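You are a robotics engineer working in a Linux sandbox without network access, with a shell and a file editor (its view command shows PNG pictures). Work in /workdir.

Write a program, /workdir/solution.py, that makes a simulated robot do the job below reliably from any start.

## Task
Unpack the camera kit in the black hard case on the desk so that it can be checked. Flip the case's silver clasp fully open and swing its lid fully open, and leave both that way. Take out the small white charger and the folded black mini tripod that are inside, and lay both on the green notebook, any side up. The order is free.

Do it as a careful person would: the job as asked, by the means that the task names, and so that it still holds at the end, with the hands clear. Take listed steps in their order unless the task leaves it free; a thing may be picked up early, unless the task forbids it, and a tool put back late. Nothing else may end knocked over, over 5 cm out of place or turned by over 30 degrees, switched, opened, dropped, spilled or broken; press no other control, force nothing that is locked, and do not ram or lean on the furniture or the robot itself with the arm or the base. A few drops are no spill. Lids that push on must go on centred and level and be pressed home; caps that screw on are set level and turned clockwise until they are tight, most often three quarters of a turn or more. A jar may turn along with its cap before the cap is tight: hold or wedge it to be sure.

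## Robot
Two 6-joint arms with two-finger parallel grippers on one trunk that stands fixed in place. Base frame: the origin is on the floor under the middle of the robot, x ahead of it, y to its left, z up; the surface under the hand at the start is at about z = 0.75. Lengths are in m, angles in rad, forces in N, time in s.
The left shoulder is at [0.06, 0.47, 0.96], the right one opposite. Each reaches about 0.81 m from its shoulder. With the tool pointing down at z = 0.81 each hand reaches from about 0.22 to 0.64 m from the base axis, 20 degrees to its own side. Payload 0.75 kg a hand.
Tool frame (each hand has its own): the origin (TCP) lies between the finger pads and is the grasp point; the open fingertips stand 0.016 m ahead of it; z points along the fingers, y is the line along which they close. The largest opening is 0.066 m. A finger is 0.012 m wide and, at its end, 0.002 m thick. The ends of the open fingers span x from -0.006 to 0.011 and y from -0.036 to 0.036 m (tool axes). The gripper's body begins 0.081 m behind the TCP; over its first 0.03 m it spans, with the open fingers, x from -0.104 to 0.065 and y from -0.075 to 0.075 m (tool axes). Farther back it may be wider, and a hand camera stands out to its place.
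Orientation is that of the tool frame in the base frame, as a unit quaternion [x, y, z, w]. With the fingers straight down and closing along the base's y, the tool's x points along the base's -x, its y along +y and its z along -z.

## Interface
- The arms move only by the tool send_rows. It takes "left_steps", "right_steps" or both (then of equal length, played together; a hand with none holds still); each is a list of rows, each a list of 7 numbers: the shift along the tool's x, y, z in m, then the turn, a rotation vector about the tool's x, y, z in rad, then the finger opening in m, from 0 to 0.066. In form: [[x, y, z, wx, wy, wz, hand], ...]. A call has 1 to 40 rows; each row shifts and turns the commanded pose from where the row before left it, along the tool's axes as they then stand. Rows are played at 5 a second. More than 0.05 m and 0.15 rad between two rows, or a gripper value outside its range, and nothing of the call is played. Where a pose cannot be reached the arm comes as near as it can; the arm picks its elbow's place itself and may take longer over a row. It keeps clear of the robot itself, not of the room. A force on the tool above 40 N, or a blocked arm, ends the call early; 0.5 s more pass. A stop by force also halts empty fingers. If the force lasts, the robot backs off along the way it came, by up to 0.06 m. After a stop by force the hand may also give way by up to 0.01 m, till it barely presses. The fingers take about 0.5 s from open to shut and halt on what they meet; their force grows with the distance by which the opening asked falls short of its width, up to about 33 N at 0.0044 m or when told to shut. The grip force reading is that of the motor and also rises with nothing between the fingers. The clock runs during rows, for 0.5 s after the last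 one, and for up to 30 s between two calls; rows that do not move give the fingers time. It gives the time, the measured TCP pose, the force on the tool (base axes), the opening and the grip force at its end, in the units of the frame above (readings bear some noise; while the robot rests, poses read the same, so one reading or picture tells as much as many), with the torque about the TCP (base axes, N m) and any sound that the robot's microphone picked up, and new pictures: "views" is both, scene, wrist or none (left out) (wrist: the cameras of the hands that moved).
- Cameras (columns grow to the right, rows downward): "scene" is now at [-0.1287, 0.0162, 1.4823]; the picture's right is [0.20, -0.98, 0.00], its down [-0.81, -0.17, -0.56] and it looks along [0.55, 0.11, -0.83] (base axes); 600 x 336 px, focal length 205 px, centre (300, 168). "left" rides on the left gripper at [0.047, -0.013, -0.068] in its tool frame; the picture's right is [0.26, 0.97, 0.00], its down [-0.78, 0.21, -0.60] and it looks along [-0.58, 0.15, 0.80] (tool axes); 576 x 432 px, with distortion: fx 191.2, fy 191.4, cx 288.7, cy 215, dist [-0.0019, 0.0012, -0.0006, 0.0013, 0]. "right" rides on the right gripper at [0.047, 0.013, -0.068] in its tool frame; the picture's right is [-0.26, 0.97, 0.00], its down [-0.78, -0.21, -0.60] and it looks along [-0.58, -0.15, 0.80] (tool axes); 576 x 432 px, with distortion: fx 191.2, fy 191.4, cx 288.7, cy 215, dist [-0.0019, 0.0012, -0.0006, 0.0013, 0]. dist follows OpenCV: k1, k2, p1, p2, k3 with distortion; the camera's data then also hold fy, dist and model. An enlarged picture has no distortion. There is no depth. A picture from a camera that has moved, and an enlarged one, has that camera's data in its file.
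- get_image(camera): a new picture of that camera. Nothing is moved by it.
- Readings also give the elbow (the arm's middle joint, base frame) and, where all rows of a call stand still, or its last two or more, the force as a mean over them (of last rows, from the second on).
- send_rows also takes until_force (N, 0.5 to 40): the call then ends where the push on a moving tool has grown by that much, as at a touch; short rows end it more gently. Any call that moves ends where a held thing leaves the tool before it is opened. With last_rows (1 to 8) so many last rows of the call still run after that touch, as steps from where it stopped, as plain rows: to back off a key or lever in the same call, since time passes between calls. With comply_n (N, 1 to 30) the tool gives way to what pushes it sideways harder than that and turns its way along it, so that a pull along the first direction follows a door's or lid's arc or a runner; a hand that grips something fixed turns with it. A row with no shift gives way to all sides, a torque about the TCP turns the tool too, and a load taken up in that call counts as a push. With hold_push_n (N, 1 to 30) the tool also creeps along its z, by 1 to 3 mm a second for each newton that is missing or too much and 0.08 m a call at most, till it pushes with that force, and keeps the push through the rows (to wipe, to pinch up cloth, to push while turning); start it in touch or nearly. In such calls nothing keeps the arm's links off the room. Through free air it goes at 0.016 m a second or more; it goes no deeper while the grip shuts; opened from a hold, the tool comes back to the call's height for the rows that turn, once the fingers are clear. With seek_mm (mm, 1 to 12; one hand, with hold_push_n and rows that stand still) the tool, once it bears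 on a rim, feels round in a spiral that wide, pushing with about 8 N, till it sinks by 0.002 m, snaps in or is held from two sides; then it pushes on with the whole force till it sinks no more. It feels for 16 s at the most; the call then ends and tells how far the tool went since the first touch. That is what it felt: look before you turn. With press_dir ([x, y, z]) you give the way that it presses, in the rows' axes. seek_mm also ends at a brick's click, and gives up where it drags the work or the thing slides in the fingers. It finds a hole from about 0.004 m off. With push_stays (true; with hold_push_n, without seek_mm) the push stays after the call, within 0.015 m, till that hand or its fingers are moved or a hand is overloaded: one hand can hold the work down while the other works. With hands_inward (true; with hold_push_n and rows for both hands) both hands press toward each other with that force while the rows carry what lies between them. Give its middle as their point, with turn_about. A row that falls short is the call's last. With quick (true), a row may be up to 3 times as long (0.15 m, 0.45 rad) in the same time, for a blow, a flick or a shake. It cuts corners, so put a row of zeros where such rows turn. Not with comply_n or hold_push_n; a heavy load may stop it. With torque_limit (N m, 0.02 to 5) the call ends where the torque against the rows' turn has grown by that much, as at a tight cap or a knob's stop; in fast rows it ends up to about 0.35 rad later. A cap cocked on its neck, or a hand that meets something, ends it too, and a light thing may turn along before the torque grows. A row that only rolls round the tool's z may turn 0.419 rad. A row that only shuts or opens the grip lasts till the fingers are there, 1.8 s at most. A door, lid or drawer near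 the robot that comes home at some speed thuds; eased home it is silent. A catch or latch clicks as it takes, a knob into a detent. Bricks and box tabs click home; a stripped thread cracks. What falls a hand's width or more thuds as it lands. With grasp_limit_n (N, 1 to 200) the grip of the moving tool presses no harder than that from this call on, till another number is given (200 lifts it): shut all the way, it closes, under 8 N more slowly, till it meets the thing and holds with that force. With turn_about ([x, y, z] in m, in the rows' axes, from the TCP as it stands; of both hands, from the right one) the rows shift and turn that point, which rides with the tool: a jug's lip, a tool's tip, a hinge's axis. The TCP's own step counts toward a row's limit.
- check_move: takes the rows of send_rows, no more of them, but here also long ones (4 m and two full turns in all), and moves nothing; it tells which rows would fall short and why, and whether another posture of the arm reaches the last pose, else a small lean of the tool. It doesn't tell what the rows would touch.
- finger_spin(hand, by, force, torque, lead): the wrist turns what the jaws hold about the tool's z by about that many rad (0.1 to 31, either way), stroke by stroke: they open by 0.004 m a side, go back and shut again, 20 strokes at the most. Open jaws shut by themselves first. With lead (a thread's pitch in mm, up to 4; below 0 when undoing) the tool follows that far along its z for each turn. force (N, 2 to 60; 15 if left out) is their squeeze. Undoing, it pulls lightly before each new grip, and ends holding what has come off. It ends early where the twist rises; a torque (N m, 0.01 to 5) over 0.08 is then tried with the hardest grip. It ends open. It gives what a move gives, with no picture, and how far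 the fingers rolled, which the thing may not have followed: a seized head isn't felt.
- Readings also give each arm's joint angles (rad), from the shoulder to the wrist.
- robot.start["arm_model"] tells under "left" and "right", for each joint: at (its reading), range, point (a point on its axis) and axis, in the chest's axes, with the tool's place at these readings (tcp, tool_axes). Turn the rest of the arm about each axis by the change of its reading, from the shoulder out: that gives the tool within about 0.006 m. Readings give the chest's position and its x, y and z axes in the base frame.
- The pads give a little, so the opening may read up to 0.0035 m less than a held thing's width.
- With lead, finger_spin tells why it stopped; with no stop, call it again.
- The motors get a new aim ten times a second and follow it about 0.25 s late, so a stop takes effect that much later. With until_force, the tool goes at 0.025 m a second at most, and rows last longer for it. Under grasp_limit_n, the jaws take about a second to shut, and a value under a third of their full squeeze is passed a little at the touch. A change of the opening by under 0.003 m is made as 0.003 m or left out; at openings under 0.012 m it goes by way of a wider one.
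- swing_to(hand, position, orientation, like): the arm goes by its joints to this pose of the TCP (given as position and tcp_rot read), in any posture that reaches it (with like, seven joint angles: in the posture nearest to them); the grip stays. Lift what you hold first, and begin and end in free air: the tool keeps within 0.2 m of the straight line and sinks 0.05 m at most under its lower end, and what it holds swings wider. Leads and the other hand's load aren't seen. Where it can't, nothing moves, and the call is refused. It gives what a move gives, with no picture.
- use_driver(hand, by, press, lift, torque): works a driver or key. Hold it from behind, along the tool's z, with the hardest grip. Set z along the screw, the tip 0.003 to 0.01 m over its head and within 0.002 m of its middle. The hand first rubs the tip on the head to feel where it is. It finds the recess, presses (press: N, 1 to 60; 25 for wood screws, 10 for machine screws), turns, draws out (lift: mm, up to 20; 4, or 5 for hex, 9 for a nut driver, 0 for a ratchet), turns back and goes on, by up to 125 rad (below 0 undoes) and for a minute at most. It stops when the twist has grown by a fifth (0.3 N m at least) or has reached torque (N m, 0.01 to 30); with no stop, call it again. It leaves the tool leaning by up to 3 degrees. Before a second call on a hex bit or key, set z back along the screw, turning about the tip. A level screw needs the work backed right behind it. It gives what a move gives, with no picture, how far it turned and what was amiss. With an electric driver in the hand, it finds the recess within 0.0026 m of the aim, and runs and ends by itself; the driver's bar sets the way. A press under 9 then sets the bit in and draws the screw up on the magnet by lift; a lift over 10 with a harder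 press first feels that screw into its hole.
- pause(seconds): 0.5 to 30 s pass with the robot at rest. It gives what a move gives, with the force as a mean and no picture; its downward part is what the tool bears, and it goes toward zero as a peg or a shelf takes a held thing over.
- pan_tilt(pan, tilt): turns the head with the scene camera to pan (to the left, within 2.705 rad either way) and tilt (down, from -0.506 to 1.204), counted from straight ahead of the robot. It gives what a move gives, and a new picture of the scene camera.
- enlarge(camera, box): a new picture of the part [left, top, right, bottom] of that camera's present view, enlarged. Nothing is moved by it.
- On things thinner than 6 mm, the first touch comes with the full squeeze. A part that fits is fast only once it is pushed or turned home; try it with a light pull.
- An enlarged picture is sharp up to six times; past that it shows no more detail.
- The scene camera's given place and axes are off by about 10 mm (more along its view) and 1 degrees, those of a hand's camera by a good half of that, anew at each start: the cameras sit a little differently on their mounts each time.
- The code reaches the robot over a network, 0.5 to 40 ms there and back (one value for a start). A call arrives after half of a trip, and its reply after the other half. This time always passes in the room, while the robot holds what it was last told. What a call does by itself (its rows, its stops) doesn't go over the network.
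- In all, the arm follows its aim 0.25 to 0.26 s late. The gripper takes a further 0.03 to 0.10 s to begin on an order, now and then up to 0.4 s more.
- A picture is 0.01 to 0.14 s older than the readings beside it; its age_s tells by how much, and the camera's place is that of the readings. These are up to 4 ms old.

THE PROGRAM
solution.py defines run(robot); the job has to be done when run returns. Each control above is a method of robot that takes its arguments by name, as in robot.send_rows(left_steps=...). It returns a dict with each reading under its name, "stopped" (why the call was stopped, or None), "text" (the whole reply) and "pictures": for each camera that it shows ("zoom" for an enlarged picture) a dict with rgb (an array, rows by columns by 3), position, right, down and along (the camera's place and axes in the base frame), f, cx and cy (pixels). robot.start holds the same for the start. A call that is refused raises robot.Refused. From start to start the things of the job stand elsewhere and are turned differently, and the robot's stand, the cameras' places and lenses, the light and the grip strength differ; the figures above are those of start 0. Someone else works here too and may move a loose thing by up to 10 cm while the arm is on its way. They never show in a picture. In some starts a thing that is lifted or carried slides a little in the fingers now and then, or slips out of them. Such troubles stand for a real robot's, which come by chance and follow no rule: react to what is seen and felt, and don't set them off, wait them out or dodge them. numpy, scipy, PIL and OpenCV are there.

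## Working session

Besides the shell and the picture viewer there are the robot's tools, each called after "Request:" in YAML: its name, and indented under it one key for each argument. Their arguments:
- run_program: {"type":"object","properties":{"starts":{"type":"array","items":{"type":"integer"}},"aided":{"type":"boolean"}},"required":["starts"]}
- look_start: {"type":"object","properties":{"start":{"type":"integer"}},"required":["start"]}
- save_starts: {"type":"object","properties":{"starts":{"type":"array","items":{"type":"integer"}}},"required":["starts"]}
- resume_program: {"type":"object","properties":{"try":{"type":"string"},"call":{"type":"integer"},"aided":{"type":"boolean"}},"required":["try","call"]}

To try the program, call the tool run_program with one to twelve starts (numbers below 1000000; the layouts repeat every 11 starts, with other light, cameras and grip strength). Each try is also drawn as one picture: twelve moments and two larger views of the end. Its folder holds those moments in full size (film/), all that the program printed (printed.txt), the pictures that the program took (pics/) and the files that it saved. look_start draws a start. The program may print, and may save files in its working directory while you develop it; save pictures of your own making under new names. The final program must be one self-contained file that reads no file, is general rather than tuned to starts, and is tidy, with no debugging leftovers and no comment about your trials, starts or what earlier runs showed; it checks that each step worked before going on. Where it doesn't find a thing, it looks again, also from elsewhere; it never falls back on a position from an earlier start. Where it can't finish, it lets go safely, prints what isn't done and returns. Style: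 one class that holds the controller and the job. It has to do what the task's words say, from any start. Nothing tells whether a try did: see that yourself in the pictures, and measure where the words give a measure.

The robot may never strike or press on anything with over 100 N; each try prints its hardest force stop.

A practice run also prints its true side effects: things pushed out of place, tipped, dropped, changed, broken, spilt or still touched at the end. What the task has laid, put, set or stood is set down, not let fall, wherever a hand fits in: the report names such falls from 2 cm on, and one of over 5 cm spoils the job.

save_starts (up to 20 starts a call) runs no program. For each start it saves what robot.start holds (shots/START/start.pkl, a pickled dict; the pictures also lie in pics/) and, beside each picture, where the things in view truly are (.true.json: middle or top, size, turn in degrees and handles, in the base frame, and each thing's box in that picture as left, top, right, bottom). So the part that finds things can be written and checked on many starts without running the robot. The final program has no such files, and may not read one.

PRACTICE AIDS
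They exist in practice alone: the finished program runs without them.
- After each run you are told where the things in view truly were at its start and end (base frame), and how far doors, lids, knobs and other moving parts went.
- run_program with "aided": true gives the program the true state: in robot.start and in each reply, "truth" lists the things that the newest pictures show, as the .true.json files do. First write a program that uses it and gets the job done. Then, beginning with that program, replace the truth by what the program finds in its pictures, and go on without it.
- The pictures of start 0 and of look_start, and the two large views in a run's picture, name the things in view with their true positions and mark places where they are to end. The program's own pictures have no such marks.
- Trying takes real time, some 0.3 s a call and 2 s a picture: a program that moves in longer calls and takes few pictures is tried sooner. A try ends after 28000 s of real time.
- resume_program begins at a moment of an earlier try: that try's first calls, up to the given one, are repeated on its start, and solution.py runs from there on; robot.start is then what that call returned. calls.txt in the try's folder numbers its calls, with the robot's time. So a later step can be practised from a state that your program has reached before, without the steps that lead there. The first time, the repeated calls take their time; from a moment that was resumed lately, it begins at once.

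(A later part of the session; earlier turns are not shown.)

```bash
cd /workdir; wc -l src/core.py src/dev.py; sed -n 1,420p src/core.py
```

```text
 1168 src/core.py
  181 src/dev.py
 1349 total
"""Open the camera case and lay its charger and tripod on the green notebook.

The head camera finds the things and checks every step. Before a hand touches anything, its own
camera fits a model of the case to correct the hand's pose. The right hand opens the clasp and
lifts the lid, the left one swings the lid open. An item that no one hand can take from the case
to the notebook is set down on a bare part of the desk, where the other hand picks it up.
"""
from itertools import islice, product

import cv2
import numpy as np
from scipy.ndimage import distance_transform_edt, map_coordinates
from scipy.spatial.transform import Rotation

HANDS = ("left", "right")
OTHER = {"left": "right", "right": "left"}
ITEMS = ("charger", "tripod")
TRIES = {"clasp": 5, "lid": 5, "charger": 10, "tripod": 10}
X, Y, Z = np.eye(3)
DESK = 0.75

# The arms: level reach with the tool down, sag at rest, and each joint's reading minus its
# command after a move down and after a move up its range.
REACH = 0.595
SAG = 0.008
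JOINT_LAG = np.array([[2, 26, 0, 6, 0, 3, 0], [-2, -8, 0, -4, 0, -2, 0]]) / 1000
PARK = {"left": np.array([0.27, 0.42, 1.10]), "right": np.array([0.27, -0.42, 1.10])}
CARRY = 0.11

# The gripper, in tool axes. TAPER lists a finger's distance from its tip, half width and thickness.
WIDE = 0.066
TIP = np.array([0.0026, 0.0, 0.016])
TAPER = np.array([(0, 5, 2), (12, 8, 7), (24, 12, 13), (35, 15, 18), (47, 19, 22), (58, 23, 25), (69, 28, 27),
                  (80, 30, 28)]) / 1000

# The case, in its own axes: origin under its middle, y from the clasp to the hinge.
HALF = np.array([0.0572, 0.0946])
CORNER, WALL = 0.019, 0.003
FLOOR, RIM, TOP = 0.004, 0.079, 0.1055
HINGE = np.array([0.0, 0.096, RIM])
PIVOT = np.array([0.0, -0.100, 0.063])
LID_OPEN, CLASP_OPEN = 115, 100

# Half length, half width and height of the loose things, in each way that they can lie; their own x runs along them.
BOOK = np.array([0.105, 0.074, 0.013])
SIZES = {"notebook": [BOOK],
         "charger": np.array([[0.021, 0.018, 0.024], [0.021, 0.012, 0.036], [0.018, 0.012, 0.042]]),
         "tripod": np.array([[0.058, 0.012, 0.025]])}
RING = -0.0135  # Where the bright ring sits between the tripod's head and its legs.
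SEAT = np.array([0.05, 0.028])  # The first item lies this far off the notebook's middle, to leave room for the second.

# The grid on which each loose thing is searched, and the least score at which it counts as found.
CELL = {"notebook": 0.007, "charger": 0.004, "tripod": 0.00125}
LEAST = {"notebook": 0.4, "charger": 0.42, "tripod": 0.44}


def turn(vector):
    return Rotation.from_rotvec(vector).as_matrix()


def spin(axis, degrees):
    return turn(axis * np.radians(degrees))


def rotvec(matrix):
    return Rotation.from_matrix(matrix).as_rotvec()


def frame(along, closing):
    """Tool axes for fingers that point along one direction and close along another."""
    return np.column_stack([np.cross(closing, along), closing, along])


def put(points, spot):
    """From the axes of a spot (x, y, yaw, height over the desk) to the base frame."""
    return np.asarray(points) @ turn(Z * spot[2]).T + [spot[0], spot[1], DESK + spot[3]]


def local(points, spot):
    """From the base frame to the axes of a spot."""
    return (np.asarray(points) - [spot[0], spot[1], DESK + spot[3]]) @ turn(Z * spot[2])


def outside(points, half, corner=0.0):
    """Level distance of points from a rectangle with round corners; below zero within it."""
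    beyond = np.abs(points[..., :2]) - half[:2] + corner
    return np.linalg.norm(np.maximum(beyond, 0), axis=-1) + np.minimum(beyond.max(-1), 0) - corner


DOWN = frame(-Z, Y)


class Unpacker:
    """Controller of both arms and the job of unpacking the case."""

    def __init__(self, robot):
        self.robot = robot
        self.state = robot.start
        self.chest = np.array(robot.start["chest position"])
        self.arm = {hand: {key: np.array(value, float) for key, value in robot.start["arm_model"][hand].items()}
                    for hand in HANDS}
        self.goal = {hand: self.joints(hand) for hand in HANDS}
        self.aim = {hand: self.reading(hand) for hand in HANDS}
        self.trim = {hand: np.zeros(3) for hand in HANDS}
        self.way = {hand: np.full(7, 0.5) for hand in HANDS}
        self.grip = {hand: WIDE for hand in HANDS}
        self.parked = set()
        self.mount, self.shift, self.twist, self.doubt, self.sighted = {}, {}, {}, {}, {}
        for hand in HANDS:
            self.forget(hand)
        self.scene, self.front = None, 0.0
        self.case, self.lid, self.clasp = None, 0, 0
        self.spot, self.size = {}, {name: sizes[0] for name, sizes in SIZES.items()}
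        self.in_sight, self.laid = set(), set()
        self.held = None
        self.undone = ["clasp", "lid", *ITEMS]

    # ------------------------------------------------------------------- arms

    def joints(self, hand):
        return np.array(self.state[hand + "_joint angles"])

    def reading(self, hand):
        return np.array(self.state[hand + "_position"]), Rotation.from_quat(self.state[hand + "_tcp_rot"]).as_matrix()

    def pose(self, hand):
        """Where the tool really is: its reading, corrected by what its camera saw."""
        place, axes = self.reading(hand)
        return place + self.shift[hand], self.twist[hand] @ axes

    def forget(self, hand):
        """Drop the correction of a hand's pose."""
        self.shift[hand], self.twist[hand] = np.zeros(3), np.eye(3)
        self.doubt[hand] = np.diag([0.014, 0.014, 0.008] + [0.045] * 3) ** 2
        self.sighted[hand] = self.reading(hand)

    def spare(self, hand, spots):
        """How much of its reach a hand has left at these spots."""
        shoulder = self.chest + self.arm[hand]["point"][0] + self.shift[hand]
        return REACH - np.linalg.norm(spots[..., :2] - shoulder[:2], axis=-1)

    def nearer(self, spot):
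        return max(HANDS, key=lambda hand: self.spare(hand, spot))

    def forward(self, hand, joints):
        """Tool place, tool axes and Jacobian at these joint angles."""
        arm = self.arm[hand]
        axes, origin, points, lines = np.eye(3), self.chest, [], []
        for point, axis, step in zip(arm["point"], arm["axis"], turn(arm["axis"] * (joints - arm["at"])[:, None])):
            points.append(axes @ point + origin)
            lines.append(axes @ axis)
            origin = origin + axes @ (point - step @ point)
            axes = axes @ step
        place = axes @ arm["tcp"] + origin
        jacobian = np.vstack([np.cross(lines, place - np.array(points)).T, np.transpose(lines)])
        return place, Rotation.from_matrix(axes @ arm["tool_axes"].T).as_matrix(), jacobian

    def inverse(self, hand, place, axes, joints):
        """Joint angles near the given ones that read as this pose, or None."""
        low, high = self.arm[hand]["range"].T
        weight = np.array([1, 1, 1, 0.2, 0.2, 0.2])
        for _ in range(25):
            now, now_axes, jacobian = self.forward(hand, joints)
            miss = np.r_[place - now, rotvec(axes @ now_axes.T)] * weight
            if np.abs(miss).max() < 5e-5:
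                return joints
            jacobian = jacobian * weight[:, None]
            step = jacobian.T @ np.linalg.solve(jacobian @ jacobian.T + 1e-5 * np.eye(6), miss)
            joints = np.clip(joints + step * min(1, 0.5 / np.abs(step).max()), low + 0.06 * (high > low),
                             high - 0.03 * (high > low))
        return None

    def plan(self, hand, poses, step=0.035):
        """Joint angles along straight lines through real tool poses, or None if out of reach."""
        joints, path = self.goal[hand], []
        place, axes, _ = self.forward(hand, joints)
        for to_place, to_axes in poses:
            to_place, to_axes = to_place - self.shift[hand], self.twist[hand].T @ to_axes
            swing = rotvec(to_axes @ axes.T)
            count = int(max(np.linalg.norm(to_place - place), np.linalg.norm(swing) / 3.5) / step) + 1
            for part in np.arange(1, count + 1) / count:
                joints = self.inverse(hand, place + part * (to_place - place), turn(part * swing) @ axes, joints)
                if joints is None:
                    return None
                path.append(joints)
            place, axes = to_place, to_axes
        return path

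    def reaches(self, hand, poses):
        return self.plan(hand, poses, step=0.1) is not None

    def drive(self, hand, path, rest=2):
        """Play a joint path, leading each joint by its friction."""
        rows = []
        for joints in path:
            way = self.way[hand] = np.clip(self.way[hand] + (joints - self.goal[hand]) / 0.002, 0, 1)
            self.goal[hand] = joints
            place, axes, _ = self.forward(hand, joints - (1 - way) * JOINT_LAG[0] - way * JOINT_LAG[1])
            place = place + self.trim[hand]
            last, last_axes = self.aim[hand]
            swing = rotvec(last_axes.T @ axes)
            count = int(max(np.linalg.norm(place - last) / 0.048, np.linalg.norm(swing) / 0.145)) + 1
            for part in np.arange(count) / count:
                step = (last_axes @ turn(part * swing)).T @ (place - last) / count
                rows.append([*step.tolist(), *(swing / count).tolist(), self.grip[hand]])
            self.aim[hand] = place, axes
            self.parked.discard(hand)
        rows += [[0.0] * 6 + [self.grip[hand]]] * rest
        for first in range(0, len(rows), 40):
            self.state = self.robot.send_rows(**{hand + "_steps": rows[first:first + 40]}, views="none")
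            if self.state["stopped"]:
                self.goal[hand], self.aim[hand] = self.joints(hand), self.reading(hand)
                raise RuntimeError(f"the {hand} hand was stopped: {self.state['stopped']}")

    def stroke(self, hand, poses, step=0.008):
        """Go through real tool poses, so many metres a row, whatever the hand meets."""
        path = self.plan(hand, poses, step)
        if path is None:
            raise RuntimeError(f"a pose is out of the {hand} arm's reach")
        self.drive(hand, path)

    def move(self, hand, poses, step=0.035):
        """Go through real tool poses in free air and settle onto the last one."""
        if hand in self.parked and self.reaches(hand, [self.detour(hand, *poses[0]), *poses]):
            poses = [self.detour(hand, *poses[0]), *poses]
        self.stroke(hand, poses, step)
        goal = self.goal[hand]
        for _ in range(2):
            miss = poses[-1][0] - self.pose(hand)[0]
            if np.linalg.norm(miss) < 0.002:
                break
            self.trim[hand] = np.clip(self.trim[hand] + 0.8 * miss, -0.03, 0.03)
            self.goal[hand] = np.where(np.abs(self.joints(hand) - goal) > 0.004, self.joints(hand), goal)
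            self.drive(hand, [goal], rest=3)

    def set_grip(self, hand, opening):
        if opening != self.grip[hand]:
            self.grip[hand] = float(opening)
            self.drive(hand, [], rest=4)

    @staticmethod
    def detour(hand, place, axes):
        """A pose high over the open lid, between a pose at work and the hand's parking place."""
        return np.r_[0.6 * place[:2] + 0.4 * PARK[hand][:2], 1.08], axes

    def park(self, hand):
        """Lift the hand and swing it aside, out of the head camera's view of the desk."""
        if hand in self.parked:
            return
        place, axes = self.pose(hand)
        if place[2] < 1.03:
            for pose in (self.detour(hand, place, axes), self.detour(hand, place, DOWN), (place + 0.08 * Z, axes)):
                if self.reaches(hand, [pose]):
                    self.stroke(hand, [pose], step=0.035)
                    break
        joints = self.inverse(hand, PARK[hand], DOWN, self.arm[hand]["at"])
        self.state = self.robot.swing_to(hand=hand, position=PARK[hand].tolist(), like=joints.tolist(),
                                         orientation=Rotation.from_matrix(DOWN).as_quat().tolist())
        self.goal[hand], self.aim[hand] = self.joints(hand), (PARK[hand], DOWN)
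        self.trim[hand] = SAG * Z
        self.set_grip(hand, WIDE)
        self.parked.add(hand)

    # ----------------------------------------------------------------- shapes

    @staticmethod
    def slab(half, corner, levels):
        """Points around a box with round corners; levels are pairs of height and inset."""
        arc = np.linspace(0, np.pi / 2, 6)
        quarter = np.column_stack([np.cos(arc), np.sin(arc)])
        return np.array([(sx * x, sy * y, z) for z, inset in levels for sx in (1, -1) for sy in (1, -1)
                         for x, y in half - corner + (corner - inset) * quarter])

    @staticmethod
    def fingers(opening, length):
        """Corner points of the last stretch of both fingers, in tool axes."""
        tip = np.array([(x, y, 16) for x in (-2.2, 7.4) for y in (0, 1.7)]) / 1000
        root = np.array([(x, y, -19) for x in (-14.6, 14.4) for y in (3.4, 17.6)]) / 1000
        finger = np.vstack([tip, tip + (root - tip) * length / 0.035]) + Y * opening / 2
        return [finger, finger * [1, -1, 1]]

    @staticmethod
    def skin(opening, gap=0.0):
        """Points on the front of the gripper's body and around the fingers as they close by a gap, in tool axes."""
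        flanks = [(x * width, side * (opening / 2 + y), TIP[2] - back)
                  for back, width, thickness in TAPER for x, y, side in product((-1, 0, 1), (-gap, thickness), (-1, 1))]
        rail = [(x, y, -0.077) for x in (-0.02, 0.02) for y in np.linspace(-0.075, 0.075, 9)]
        mounts = [(x, y, -0.081) for x in (-0.104, -0.06, 0.065) for y in (-0.025, 0.025)]
        return np.array(flanks + rail + mounts)

    def gripper(self, hand):
        """Fingers and body of a hand as convex point sets in the base frame."""
        place, axes = self.pose(hand)
        body = np.array([(x, y, z) for x in (-0.08, 0.06) for y in (-0.07, 0.07) for z in (-0.075, -0.2)])
        return [part @ axes.T + place for part in self.fingers(self.state[hand + "_opening"], 0.08) + [body]]

    def at_case(self, tip, axes):
        """The tool pose that puts the fingertips at a point and attitude given in the case's axes."""
        axes = turn(Z * self.case[2]) @ axes
        return put(tip, self.case) - axes @ TIP, axes

    def case_parts(self, lid):
        """Body, lid and clasp as convex point sets in the base frame, with the lid at this angle."""
        arc = [(1 - np.sin(a), 1 - np.cos(a)) for a in np.linspace(0, np.pi / 2, 4)]
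        body = self.slab(HALF, CORNER, [(0.025 * up, 0.0075 * inward) for up, inward in arc] + [(RIM, 0)])
        cover = self.slab(HALF, CORNER, [(TOP - 0.0065 * down, 0.0065 * inward) for down, inward in arc] + [(RIM, 0)])
        clasp = np.array([(x, y, z) for x in (-0.013, 0.013)
                          for y, z in ((-0.004, -0.002), (0.002, -0.002), (0.004, 0.027), (-0.009, 0.027))])
        return [put(part, self.case) for part in
                (body, (cover - HINGE) @ spin(X, -lid).T + HINGE, clasp @ spin(X, self.clasp).T + PIVOT)]

    def thing_parts(self, name, size):
        """A loose thing as convex point sets in its own axes."""
        half, height = size[:2], size[2]
        if name == "notebook":
            return [self.slab(half, 0.003, [(0, 0), (height, 0)])]
        if name == "charger":
            return [self.slab(half, 0.006, [(0, 0.003), (0.004, 0), (height - 0.004, 0), (height, 0.003)])]
        legs, hub = [(-11, 13), (56, 13)], [(-36, 7), (-30, 14), (-10, 14)]
        ball = [(-59, 4), (-55, 8.5), (-49, 10), (-43, 7), (-35, 4)]
        around = np.linspace(0, 2 * np.pi, 12, endpoint=False)
        return [np.array([(x, radius * np.cos(a), 13 + radius * np.sin(a)) for x, radius in rod for a in around]) / 1000
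                for rod in (legs, hub, ball)]

    @staticmethod
    def footprint(size, spots):
        """Points around an item's foot at each of these spots."""
        along, across = (np.array(list(product((-1, -0.5, 0, 0.5, 1), (-1, 1)))) * size[:2]).T
        x, y, yaw = (spots[..., index, None] for index in range(3))
        return np.stack(np.broadcast_arrays(x + along * np.cos(yaw) - across * np.sin(yaw),
                                            y + along * np.sin(yaw) + across * np.cos(yaw), DESK), -1)

    def in_case(self, spot):
        return outside(local([*spot[:2], DESK], self.case), HALF) < 0

    def room_on_notebook(self, name, spots):
        return -outside(local(self.footprint(self.size[name], spots), self.spot["notebook"]), BOOK).max(-1)

    def level_at(self, spot):
        """The height over the desk of what an item at this spot lies on."""
        if self.in_case(spot):
            return FLOOR
        within = -outside(local([*spot[:2], DESK], self.spot["notebook"]), BOOK)
        return BOOK[2] * np.clip(0.5 + within / 0.04, 0, 1)

    def clearance(self, points, name, inside):
        """The least distance of points, in the open case or out of it, from the case and the other item."""
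        own = local(points, self.case)
        wall = outside(own, HALF, CORNER)
        lid = (own - HINGE) @ spin(X, -LID_OPEN) + HINGE
        clasp = own - PIVOT + [0, 0.013, 0.006]
        over_rim = own[..., 2] - RIM + 0.4 * np.maximum(wall, 0) * inside
        gaps = [np.maximum(-wall - WALL if inside else wall, over_rim),
                np.maximum(outside(lid, HALF), np.abs(lid[..., 2] - (TOP + RIM) / 2) - (TOP - RIM) / 2),
                np.maximum(outside(clasp, np.array([0.015, 0.016])), np.abs(clasp[..., 2]) - 0.009)]
        for other in set(ITEMS) & set(self.spot) - {name}:
            near = local(points, self.spot[other])
            gaps.append(np.maximum(outside(near, self.size[other]), near[..., 2] - self.size[other][2]))
        return np.min(gaps, axis=(0, -1))

    def headroom(self, feet, name, inside):
        """The clearance of an item with these points at its foot, both where it lies and when lifted to the clasp."""
        return np.minimum(self.clearance(feet, name, inside), self.clearance(feet + 0.057 * Z, name, inside))

    # --------------------------------------------------------------- pictures

    @staticmethod
    def project(picture, points):
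        offset = np.asarray(points) - picture["position"]
        depth = np.maximum(offset @ picture["along"], 0.004)
        x, y = offset @ picture["right"] / depth, offset @ picture["down"] / depth
        k1, k2, p1, p2 = picture.get("dist", np.zeros(4))[:4]
        u, v = np.clip(x, -1.6, 1.6), np.clip(y, -1.6, 1.6)
        r2 = u * u + v * v
        gain = 1 + k1 * r2 + k2 * r2 * r2
        x, y = x * gain + 2 * p1 * u * v + p2 * (r2 + 2 * u * u), y * gain + 2 * p2 * u * v + p1 * (r2 + 2 * v * v)
        return np.stack([picture["cx"] + picture["f"] * x,
                         picture["cy"] + picture.get("fy", picture["f"]) * y], -1) - 0.5

    @staticmethod
    def sample(image, pixels):
        return map_coordinates(image, [pixels[..., 1], pixels[..., 0]], order=1, mode="nearest")

    @staticmethod
    def evidence(picture, name):
        """An image that is low on the named thing and rises by about 0.1 or more across its outline."""
        rgb = cv2.GaussianBlur(picture["rgb"].astype(np.float32), (0, 0), 0.8)
        red, green, blue = np.moveaxis(rgb, 2, 0)
        light = rgb.mean(2)
        level = np.percentile(light, 70) + 1
        if name == "case":
            return (np.abs(red - green) + 0.3 * np.maximum(0, light - 1.5 * level)) / level
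        if name == "clasp":
            return np.abs(red - green) / level
        if name == "notebook":
            return 0.7 * np.clip((red - green) / (light + 10), -0.15, 0.1)
        if name == "charger":
            white = np.minimum(green, blue) / level
            return 0.3 * (0.7 * cv2.GaussianBlur(white, (0, 0), 4) - white)
        if name == "tripod":
            return 0.3 * np.log(light + 0.1 * level)
        return np.log(12 + rgb.max(2) + np.abs(red - green)) / 3

    def free_pixels(self, picture, blockers):
        """Mask of the picture without its border and without what the given convex things cover."""
        free = np.zeros(picture["rgb"].shape[:2], np.uint8)
        free[1:-1, 1:-1] = 1
        for points in blockers:
            cv2.fillConvexPoly(free, cv2.convexHull(self.project(picture, points).astype(np.int32)), 0)
        return cv2.erode(free, np.ones((9, 9), np.uint8))

    def hand_view(self, hand):
        """A new picture of a hand's camera, placed by the corrected pose of the hand."""
        picture = dict(self.robot.get_image(camera=hand)["pictures"][hand])
        place, axes = self.pose(hand)
        picture.update({key: axes @ vector for key, vector in self.mount[hand].items()})
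        picture["position"] = picture["position"] + place
        blockers = self.fingers(self.state[hand + "_opening"], 0.06)
        if self.held:
            _, name, grasp = self.held
```

```bash
cd /workdir; sed -n 420,800p src/core.py
```

```text
            _, name, grasp = self.held
            grasp_place, grasp_axes = self.grasp_pose(name, np.zeros(4), grasp)
            box = self.slab(self.size[name][:2] + 0.005, 0.003, [(DESK - 0.003, 0), (DESK + self.size[name][2] + 0.003, 0)])
            blockers.append((box - grasp_place) @ grasp_axes)
        picture["free"] = self.free_pixels(picture, [part @ axes.T + place for part in blockers])
        return picture

    def head_view(self, point, span):
        """An enlarged picture of the head camera, span metres high around a point."""
        height, width = self.scene["rgb"].shape[:2]
        half = np.array([width / height, 1]) * self.scene["f"] * span / 2
        half /= np.linalg.norm(point - self.scene["position"])
        middle = np.clip(self.project(self.scene, point), half, [width, height] - half)
        reply = self.robot.enlarge(camera="scene", box=np.r_[middle - half, middle + half].tolist())
        picture = dict(reply["pictures"]["zoom"])
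        picture["free"] = self.free_pixels(picture, [part for hand in HANDS for part in self.gripper(hand)])
        return picture

    def top_view(self, picture, image, xs, ys, z):
        """An image of this picture laid onto a level plane: rows run along xs, columns along ys."""
        grid = np.stack(np.broadcast_arrays(xs[:, None], ys[None], z), -1)
        pixels = self.project(picture, grid).astype(np.float32)
        return cv2.remap(image.astype(np.float32), pixels[..., 0], pixels[..., 1], cv2.INTER_LINEAR)

    def outline(self, picture, parts, only=None):
        """Points on the joint outline of convex parts, with the outward direction in the picture."""
        flat = [self.project(picture, part[:, :3]).astype(np.float32) for part in parts]
        hulls = [cv2.convexHull(pixels, returnPoints=False)[:, 0] for pixels in flat]
        points, normals = [], []
        for index in range(len(parts)) if only is None else only:
            ring = np.append(hulls[index], hulls[index][0])
            sides = np.diff(flat[index][ring], axis=0).astype(float)
            run = np.append(0, np.cumsum(np.linalg.norm(sides, axis=1)))
            at = np.linspace(0, run[-1], int(min(run[-1] / 3, 400)), endpoint=False)
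            side = np.searchsorted(run, at, side="right") - 1
            share = ((at - run[side]) / np.diff(run)[side])[:, None]
            point = parts[index][ring[side]] * (1 - share) + parts[index][ring[side + 1]] * share
            normal = sides[side][:, ::-1] * [1, -1] / np.diff(run)[side, None]
            beyond = self.project(picture, point[:, :3]) + 2 * normal
            keep = self.sample(picture["free"], beyond) > 0
            for other in set(range(len(parts))) - {index}:
                hull = flat[other][hulls[other]]
                keep &= np.array([cv2.pointPolygonTest(hull, pixel, False) < 0 for pixel in beyond.tolist()], bool)
            points.append(point[keep])
            normals.append(normal[keep])
        return np.vstack(points), np.vstack(normals)

    def edges(self, image, pixels, normals, reach):
        """Distance to, and height of, the steepest rise along each normal."""
        steps = np.arange(-reach - 1, reach + 1.1, 0.5)
        profile = self.sample(image, pixels[:, None] + steps[:, None] * normals[:, None])
        rise, steps = profile[:, 4:] - profile[:, :-4], steps[2:-2]
        peak = np.clip(np.argmax(rise * (1 - 0.4 * (steps / reach) ** 2), axis=1), 1, len(steps) - 2)
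        before, top, after = (rise[np.arange(len(peak)), peak + k] for k in (-1, 0, 1))
        return steps[peak] + 0.25 * np.clip((before - after) / np.minimum(before - 2 * top + after, -1e-6), -2, 2), top

    def fit(self, picture, name, shape, doubt):
        """Fit the outline of the named thing to a picture.

        shape(x) gives its convex parts for the unknowns x, whose covariance is doubt.
        Returns x, its new covariance and the share of the outline that the picture confirms.
        """
        image, root, size = self.evidence(picture, name), np.linalg.cholesky(doubt), len(doubt)

        def linearise(z):
            shapes = [shape(root @ (z + 0.01 * unit)) for unit in np.eye(size + 1, size, -1)]
            parts = [np.hstack(part) for part in zip(*shapes)]
            points, normals = self.outline(picture, parts, (0, 1) if name == "case" else None)
            pixels = self.project(picture, points.reshape(len(points), size + 1, 3))
            return pixels[:, 0], normals, 100 * (pixels[:, 1:] - pixels[:, :1])

        best = -np.inf, np.zeros(size), doubt, 0.0
        pixels, normals, slopes = linearise(np.zeros(size))
        if len(pixels) < 20:
            return best[1:]
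        few = slice(None, None, len(pixels) // 80 + 1)
        draws = 1.2 * np.random.default_rng(0).normal(size=(5000, size))
        tried = pixels[few] + np.einsum("pji,tj->tpi", slopes[few], draws)
        smooth = cv2.GaussianBlur(image, (0, 0), 2.0)
        rise = self.sample(smooth, tried + 3 * normals[few]) - self.sample(smooth, tried - 3 * normals[few])
        for z in draws[np.argsort(-np.clip(rise, -0.05, 0.2).mean(1))[:4]]:
            for reach in (8, 6, 4, 3, 2):
                pixels, normals, slopes = linearise(z)
                if len(pixels) < 20:
                    break
                distance, height = self.edges(image, pixels, normals, reach)
                across, trust = np.einsum("pi,pji->pj", normals, slopes), np.clip(height / 0.1, 0, 1)
                step = np.zeros(size)
                for _ in range(5):
                    weight = 0.25 * trust / (1 + ((distance - across @ step) / (0.3 * reach)) ** 2) ** 2
                    sureness = across.T @ (across * weight[:, None]) + np.eye(size)
                    step = np.linalg.solve(sureness, across.T @ (weight * distance) - z)
                z = z + step
            else:
                share = np.mean(trust * (np.abs(distance - across @ step) < 1.3))
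                if share - 0.003 * z @ z > best[0]:
                    best = share - 0.003 * z @ z, root @ z, root @ np.linalg.inv(sureness) @ root.T, share
        return best[1:]

    def match(self, picture, name, size, xs, ys, yaws, level):
        """How much of a loose thing's outline shows as edges, for each yaw and each point of a level grid."""
        above = {"position": 2 * Z, "right": X, "down": Y, "along": -Z, "f": 4000, "cx": 400, "cy": 400,
                 "free": np.ones((800, 800))}
        points, normals = self.outline(above, self.thing_parts(name, size))
        cell = CELL[name]
        pad = int(np.linalg.norm(points[:, :2], axis=1).max() / cell) + 2
        wide = [line[0] + cell * np.arange(-pad, len(line) + pad) for line in (xs, ys)]
        image, seen = (self.top_view(picture, layer, *wide, DESK + level + 0.55 * size[2])
                       for layer in (self.evidence(picture, name), picture["free"]))

        def votes(layer, marks):
            slope = np.dstack(np.gradient(cv2.GaussianBlur(layer, (0, 0), 0.5)))
            slope *= ((seen >= 1) / np.maximum(np.linalg.norm(slope, axis=2), 0.04))[..., None]
            patterns = np.zeros((len(yaws), 2 * pad + 1, 2 * pad + 1, 2), np.float32)
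            for pattern, yaw in zip(patterns, yaws):
                places, directions = marks @ turn(Z * yaw)[:2, :2].T
                np.add.at(pattern, tuple(np.rint(places.T / cell).astype(int) + pad), directions)
            return np.array([cv2.matchTemplate(slope, pattern, cv2.TM_CCORR) for pattern in patterns])

        border = np.stack([points[:, :2], normals])
        if name != "tripod":
            return votes(image, border) / len(points)
        # The tripod's shiny faces can be as light as the ground, so it is also tried filled with the dark of its edges.
        filled = cv2.morphologyEx(image, cv2.MORPH_OPEN, cv2.getStructuringElement(cv2.MORPH_ELLIPSE, (13, 13)))
        ring = [[(RING + 0.0018 * side, y), (-side, 0)] for side in (-1, 1) for y in np.linspace(-0.008, 0.008, 27)]
        scores = np.maximum(votes(image, border), votes(filled, border)) + votes(image, np.swapaxes(ring, 0, 1))
        return scores / (len(points) + len(ring))

    # ---------------------------------------------------------------- finding

    def calibrate(self, hand):
        """Find how the camera sits on its hand from where it sees the open fingers; returns whether they fitted."""
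        picture = dict(self.robot.get_image(camera=hand)["pictures"][hand])
        place, axes = self.reading(hand)
        mount = {key: axes.T @ picture[key] for key in ("right", "down", "along")}
        mount["position"] = axes.T @ (picture["position"] - place)
        picture.update(mount)
        opening = self.state[hand + "_opening"]
        roots = [np.vstack([finger[4:], longer[4:]])
                 for finger, longer in zip(self.fingers(opening, 0.028), self.fingers(opening, 0.05))]
        picture["free"] = self.free_pixels(picture, roots)
        offset, _, share = self.fit(picture, "fingers", lambda x: [part - x for part in self.fingers(opening, 0.04)],
                                    np.eye(3) * 0.0045 ** 2)
        mount["position"] = mount["position"] + offset
        self.mount[hand] = mount
        return share > 0.6

    def aim_head(self, pan):
        self.state = self.robot.pan_tilt(pan=pan, tilt=0.95)
        self.scene = self.state["pictures"]["scene"]

    def search_case(self):
        """The spot where a colourless dark patch of the case's size has most coloured desk around it."""
        xs, ys = np.arange(0.08, 0.8, 0.005), np.arange(-0.5, 0.7, 0.005)
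        rgb = self.top_view(self.scene, self.scene["rgb"], xs, ys, DESK + TOP / 2)
        light = rgb.mean(2)
        plain = (np.abs(rgb[..., 0] - rgb[..., 1]) < 0.25 * light + 3) & (light > 0) & (light < 2 * np.median(light))
        inner, ring, outer = (cv2.boxFilter(plain.astype(np.float32), -1, (n, n), normalize=False) for n in (31, 41, 49))
        score = inner / 31 ** 2 - (outer - ring) / (49 ** 2 - 41 ** 2)
        row, column = np.unravel_index(score.argmax(), score.shape)
        return np.array([xs[row], ys[column], 0, 0])

    def track_case(self, case, lid, spread, swing):
        """Fit the case's spot and its lid's angle near a guess in enlarged head pictures; returns whether it fits."""
        before = self.case, self.lid
        self.case, self.lid = case, lid
        for span, doubt in ((0.45, [spread, spread, 12 * spread, 0.012, swing]),
                            (0.3, [0.003, 0.003, 0.03, 0.015, swing / 4])):
            middle, foot = put([[0, 0.03 * (lid > 60), 0.06 + 0.06 * (lid > 15)], [0, 0, 0]], self.case)
            picture = self.head_view(middle, span + 0.1 * (lid > 15))
            ray = (middle - picture["position"]) / np.linalg.norm(middle - picture["position"])

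            def shape(x):
                return [(part - foot) @ turn(Z * x[2]).T + foot + x[3] * ray + [*x[:2], 0]
                        for part in self.case_parts(self.lid + x[4])]

            x, _, share = self.fit(picture, "case", shape, np.diag(doubt) ** 2)
            if share < 0.48:
                self.case, self.lid = before
                return False
            self.case, self.lid = self.case + [*x[:3], 0], self.lid + x[4]
        return True

    def find_case(self):
        """Find the case and its lid's angle near where it was, else anywhere, turning the head if need be."""
        lids = [(0, 0.1), (LID_OPEN, 8)][::1 if self.lid < 60 else -1] + [(85, 10), (50, 12), (15, 8)]
        if self.case is not None and any(self.track_case(self.case, lid, 0.008, swing) for lid, swing in lids[:2]):
            return
        for pan in (0.0, 0.35, -0.35):
            self.aim_head(pan)
            guess = self.search_case()
            for (lid, swing), back in product(lids, (0, 0.04, 0.08)):
                if self.track_case(guess - [0, back * (lid > 60), 0, 0], lid, 0.02, swing):
                    return
        raise RuntimeError("the case is not to be seen")

    def register(self, hand, slid=0.001, name="case"):
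        """Correct the hand's pose by its camera's view of the case or the notebook, which may have slid so far.

        Returns the picture and whether the thing fitted.
        """
        picture, parts = self.hand_view(hand), self.case_parts(self.lid)
        if name != "case":
            picture["free"] = picture["free"] * self.free_pixels(picture, parts)
            parts = [put(part, self.spot[name]) for part in self.thing_parts(name, BOOK)]
        place, axes = self.pose(hand)
        before, before_axes = self.sighted[hand]
        change = np.linalg.norm(rotvec(axes @ before_axes.T)) + np.linalg.norm(place - before)
        drift = min(change, 0.7) * np.array([0.009] * 3 + [0.06] * 3) + [slid, slid, 0.001, 0.005, 0.005, 5 * slid]
        x, doubt, share = self.fit(picture, name, lambda x: [(part - place - x[:3]) @ turn(x[3:]) + place
                                                             for part in parts],
                                   self.doubt[hand] + np.diag(drift ** 2))
        if share < 0.5:
            return picture, False
        self.shift[hand], self.twist[hand] = self.shift[hand] + x[:3], turn(x[3:]) @ self.twist[hand]
        self.doubt[hand], self.sighted[hand] = doubt, self.pose(hand)
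        picture.update({key: turn(x[3:]) @ picture[key] for key in ("right", "down", "along")})
        picture["position"] = place + x[:3] + turn(x[3:]) @ (picture["position"] - place)
        return picture, True

    def sight(self, hand, tips, axes):
        """Register a hand from viewpoints by the case; returns whether the case fitted from any of them."""
        slid = 0.008
        for tip in tips:
            self.move(hand, [self.at_case(tip, axes)])
            if self.register(hand, slid)[1]:
                slid = 0.001
        return slid < 0.008

    def measure_clasp(self):
        """Read the clasp's angle off the slope of its plate's edges in an enlarged head picture."""
        picture = self.head_view(put(PIVOT, self.case), 0.24)
        image = self.evidence(picture, "clasp")
        edges = np.array([[(side * width, -0.003, z) for side in (-1, 1) for z in np.linspace(0.006, 0.022, 9)]
                          for width in (0.0118, 0.0142)])
        slips = np.array([[(x, y, 0)] for x in np.linspace(-0.004, 0.004, 17) for y in (-0.003, 0, 0.003)])
        angles, scores = np.arange(0, 111, 2), []
        for angle in angles:
            points = put(edges[:, None] @ spin(X, angle).T + PIVOT + slips, self.case)
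            inner, outer = self.sample(image, self.project(picture, points))
            scores.append(np.sqrt(np.maximum(outer - inner, 0)).mean(1).max())
        self.clasp = angles[np.argmax(scores)] if max(scores) > 0.2 else 0

    def peaks(self, picture, name, size, around, reach):
        """The spots, best first and with their scores, where the outline of a loose thing of this size shows."""
        inside = around is None
        xs, ys = (middle + np.arange(-reach, reach, CELL[name]) for middle in (self.case if inside else around)[:2])
        yaws = np.radians(np.arange(0, 360 if name == "tripod" else 180, 3))
        scores = self.match(picture, name, size, xs, ys, yaws, FLOOR if inside else around[3])
        if name in self.spot:
            # Where a part of the outline fits in several ways, the one nearest to the last sight counts.
            x, y, yaw, _ = self.spot[name]
            turned, shifted = np.abs(np.sin(yaws - yaw))[:, None, None], np.hypot(xs[:, None] - x, ys - y)
            scores += 0.1 * (turned < 0.15) * (shifted < 0.006) - 0.04 * turned - 0.2 * shifted
        spots = np.stack(np.broadcast_arrays(xs[:, None], ys[None], yaws[scores.argmax(0)], 0), -1)
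        scores = scores.max(0)
        if inside:
            scores[outside(local(self.footprint(size, spots), self.case), HALF).max(-1) > 0.002] = 0
        scores[xs < self.front] = 0
        while scores.max() > 0.3:
            spot = spots.reshape(-1, 4)[scores.argmax()]
            spot[3] = self.level_at(spot) if name in ITEMS else 0
            yield spot, scores.max()
            scores[np.linalg.norm(spots[..., :2] - spot[:2], axis=-1) < size[0]] = 0

    def refine(self, picture, name, size, spot):
        """Fit a loose thing near a spot, leaving its apparent size free; returns the spot and the confirmed share."""
        parts, ray = self.thing_parts(name, size), put([0, 0, 0], spot) - picture["position"]
        x, _, share = self.fit(picture, name, lambda x: [put(part, spot + [*x[:3], 0]) + x[3] * ray for part in parts],
                               np.diag([0.006, 0.006, 0.004 / size[0], 0.02]) ** 2)
        return spot + [*x[:3], 0], share

    def candidates(self, picture, name, around, reach):
        """Merit, spot and size of what may be the named thing in a picture."""
        for size in SIZES[name]:
            for spot, score in islice(self.peaks(picture, name, size, around, reach), 4):
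                if name == "tripod":
                    yield score, spot, size
                    continue
                for yaw in (0, 90, 45, -45) if name == "charger" else (0,):
                    refined, share = self.refine(picture, name, size, spot + [0, 0, np.radians(yaw), 0])
                    yield share * min(1, score / 0.6), refined, size
                    if not 0.3 < share < 0.7:
                        break

    def notice(self, picture, name, around, reach=0.14):
        """Look for a loose thing within reach of a spot, or in the case if that is None; notes it if it is there."""
        if around is None:
            free = 1 - self.free_pixels(picture, [put(self.slab(HALF, CORNER, [(RIM, 0.009)]), self.case)])
            reach = 0.09
        else:
            free = self.free_pixels(picture, self.case_parts(self.lid))
        best = LEAST[name]
        for merit, spot, size in self.candidates({**picture, "free": picture["free"] * free}, name, around, reach):
            if merit > best:
                best, found = merit, (spot, size)
            if merit > 0.92:
                break
        if best > LEAST[name]:
            self.spot[name], self.size[name] = found
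        return best > LEAST[name]

    def spy(self, name, around, reach=0.14):
        """Look for a loose thing around a spot with the head camera; returns whether it is there."""
        return self.notice(self.head_view(put([0, 0, 0], around), 2 * reach + self.size[name][0]), name, around, reach)

    def find_notebook(self):
        """Find the notebook near where it was, else anywhere in reach, turning the head if need be."""
        if "notebook" in self.spot and self.spy("notebook", self.spot["notebook"]):
            return
        for pan in (0.0, -0.35, 0.35):
            self.aim_head(pan)
            if any(self.spy("notebook", np.array([0.38, y, 0, 0]), 0.2) for y in (-0.22, 0.1, -0.5, 0.4)):
                return
        raise RuntimeError("the notebook is not to be seen")

    def map_desk(self):
        """Note the desk's front edge; returns a function that tells how far points are from all but bare desk top."""
        picture = self.head_view(np.array([0.35, 0, DESK]), 0.5)
        xs, ys = np.arange(0.1, 0.6, 0.004), np.arange(-0.4, 0.4, 0.004)
        red, green, _ = np.moveaxis(self.top_view(picture, picture["rgb"], xs, ys, DESK), 2, 0)
        wood = red > 1.12 * green + 3
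        bare = cv2.medianBlur((wood & (red > 0.62 * np.median(red[wood]))).astype(np.uint8), 3)
        self.front = xs[np.argmax(bare.mean(1) > 0.4)]
        room = distance_transform_edt(np.pad(bare[1:-1, 1:-1], 1)) * 0.004
        return lambda points: self.sample(room, (points[..., 1::-1] - [ys[0], xs[0]]) / 0.004)

    def hunt(self, name):
        """Look for an item with a hand's camera: in the case, around where it was last, then around the case."""
        last = self.spot.get(name, self.spot["notebook"])
        for around in (self.case, last, *(self.case + [x, y, 0, 0] for x, y in ((0.1, -0.04), (-0.1, 0), (0, -0.2)))):
            hand = self.nearer(around)
            self.park(OTHER[hand])
            for yaw, ahead in ((0, 0.01), (55, -0.02), (-55, -0.02)):
                pose = put([0, 0, 0.2], around) + spin(Z, yaw) @ X * ahead, spin(Z, yaw) @ DOWN
                if not self.reaches(hand, [pose]):
                    continue
                self.move(hand, [pose])
                self.set_grip(hand, WIDE)
                picture, fitted = self.register(hand, slid=0.008)
                if fitted and self.notice(picture, name, None) or self.notice(picture, name, around, 0.16):
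                    return
        raise RuntimeError(f"the {name} is not to be seen")

    # ---------------------------------------------------------- clasp and lid

    def clasp_attitude(self):
        """The steepest attitude in which the right hand reaches the clasp."""
        for tilt in (30, 40, 50):
            axes = spin(X, tilt) @ DOWN
            if self.reaches("right", [self.at_case(PIVOT + offset, axes) for offset in ([0.02, -0.02, 0.1], 0.02 * Y)]):
                return axes
        raise RuntimeError("the clasp is out of reach")

    def sight_clasp(self, axes):
        """Register the right hand over the clasp and shut its fingers."""
        self.set_grip("right", WIDE)
        fitted = self.sight("right", PIVOT + [[-0.01, -0.04, 0.1], [0.015, -0.035, 0.075]], axes)
        self.set_grip("right", 0)
        return fitted

    def press_clasp(self, axes):
        """Go in behind the freed clasp's hook and press the clasp down on its stop."""
        self.move("right", [self.at_case(PIVOT + [0, -0.007, 0.04], axes)])
        path = PIVOT + [[0, -0.008, 0.02], [0, -0.013, 0.01], [0, -0.018, 0], [0, -0.019, -0.013]]
        self.stroke("right", [self.at_case(tip, axes) for tip in path], step=0.004)

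    def leave_clasp(self, axes):
        self.stroke("right", [self.at_case(PIVOT + tip, axes) for tip in ([0, -0.018, 0.025], [0, -0.04, 0.06])])

    def open_clasp(self, attempt):
        """Press on the clasp's top, draw it outward until it snaps free, then fold it down."""
        axes = self.clasp_attitude()
        if self.clasp < 30:
            if not self.sight_clasp(axes):
                raise RuntimeError("the right hand does not see the case")
            top = PIVOT + [0, -0.0065, 0.028]
            self.move("right", [self.at_case(top + 0.012 * Z, axes)])
            path = top - min(0.009 + 0.002 * attempt, 0.015) * Z + [[0, 0, 0], [0, -0.008, -0.004], [0, -0.018, -0.008]]
            self.stroke("right", [self.at_case(tip, axes) for tip in path], step=0.003)
            self.stroke("right", [self.at_case(top + [0, -0.02, 0.02], axes)])
```

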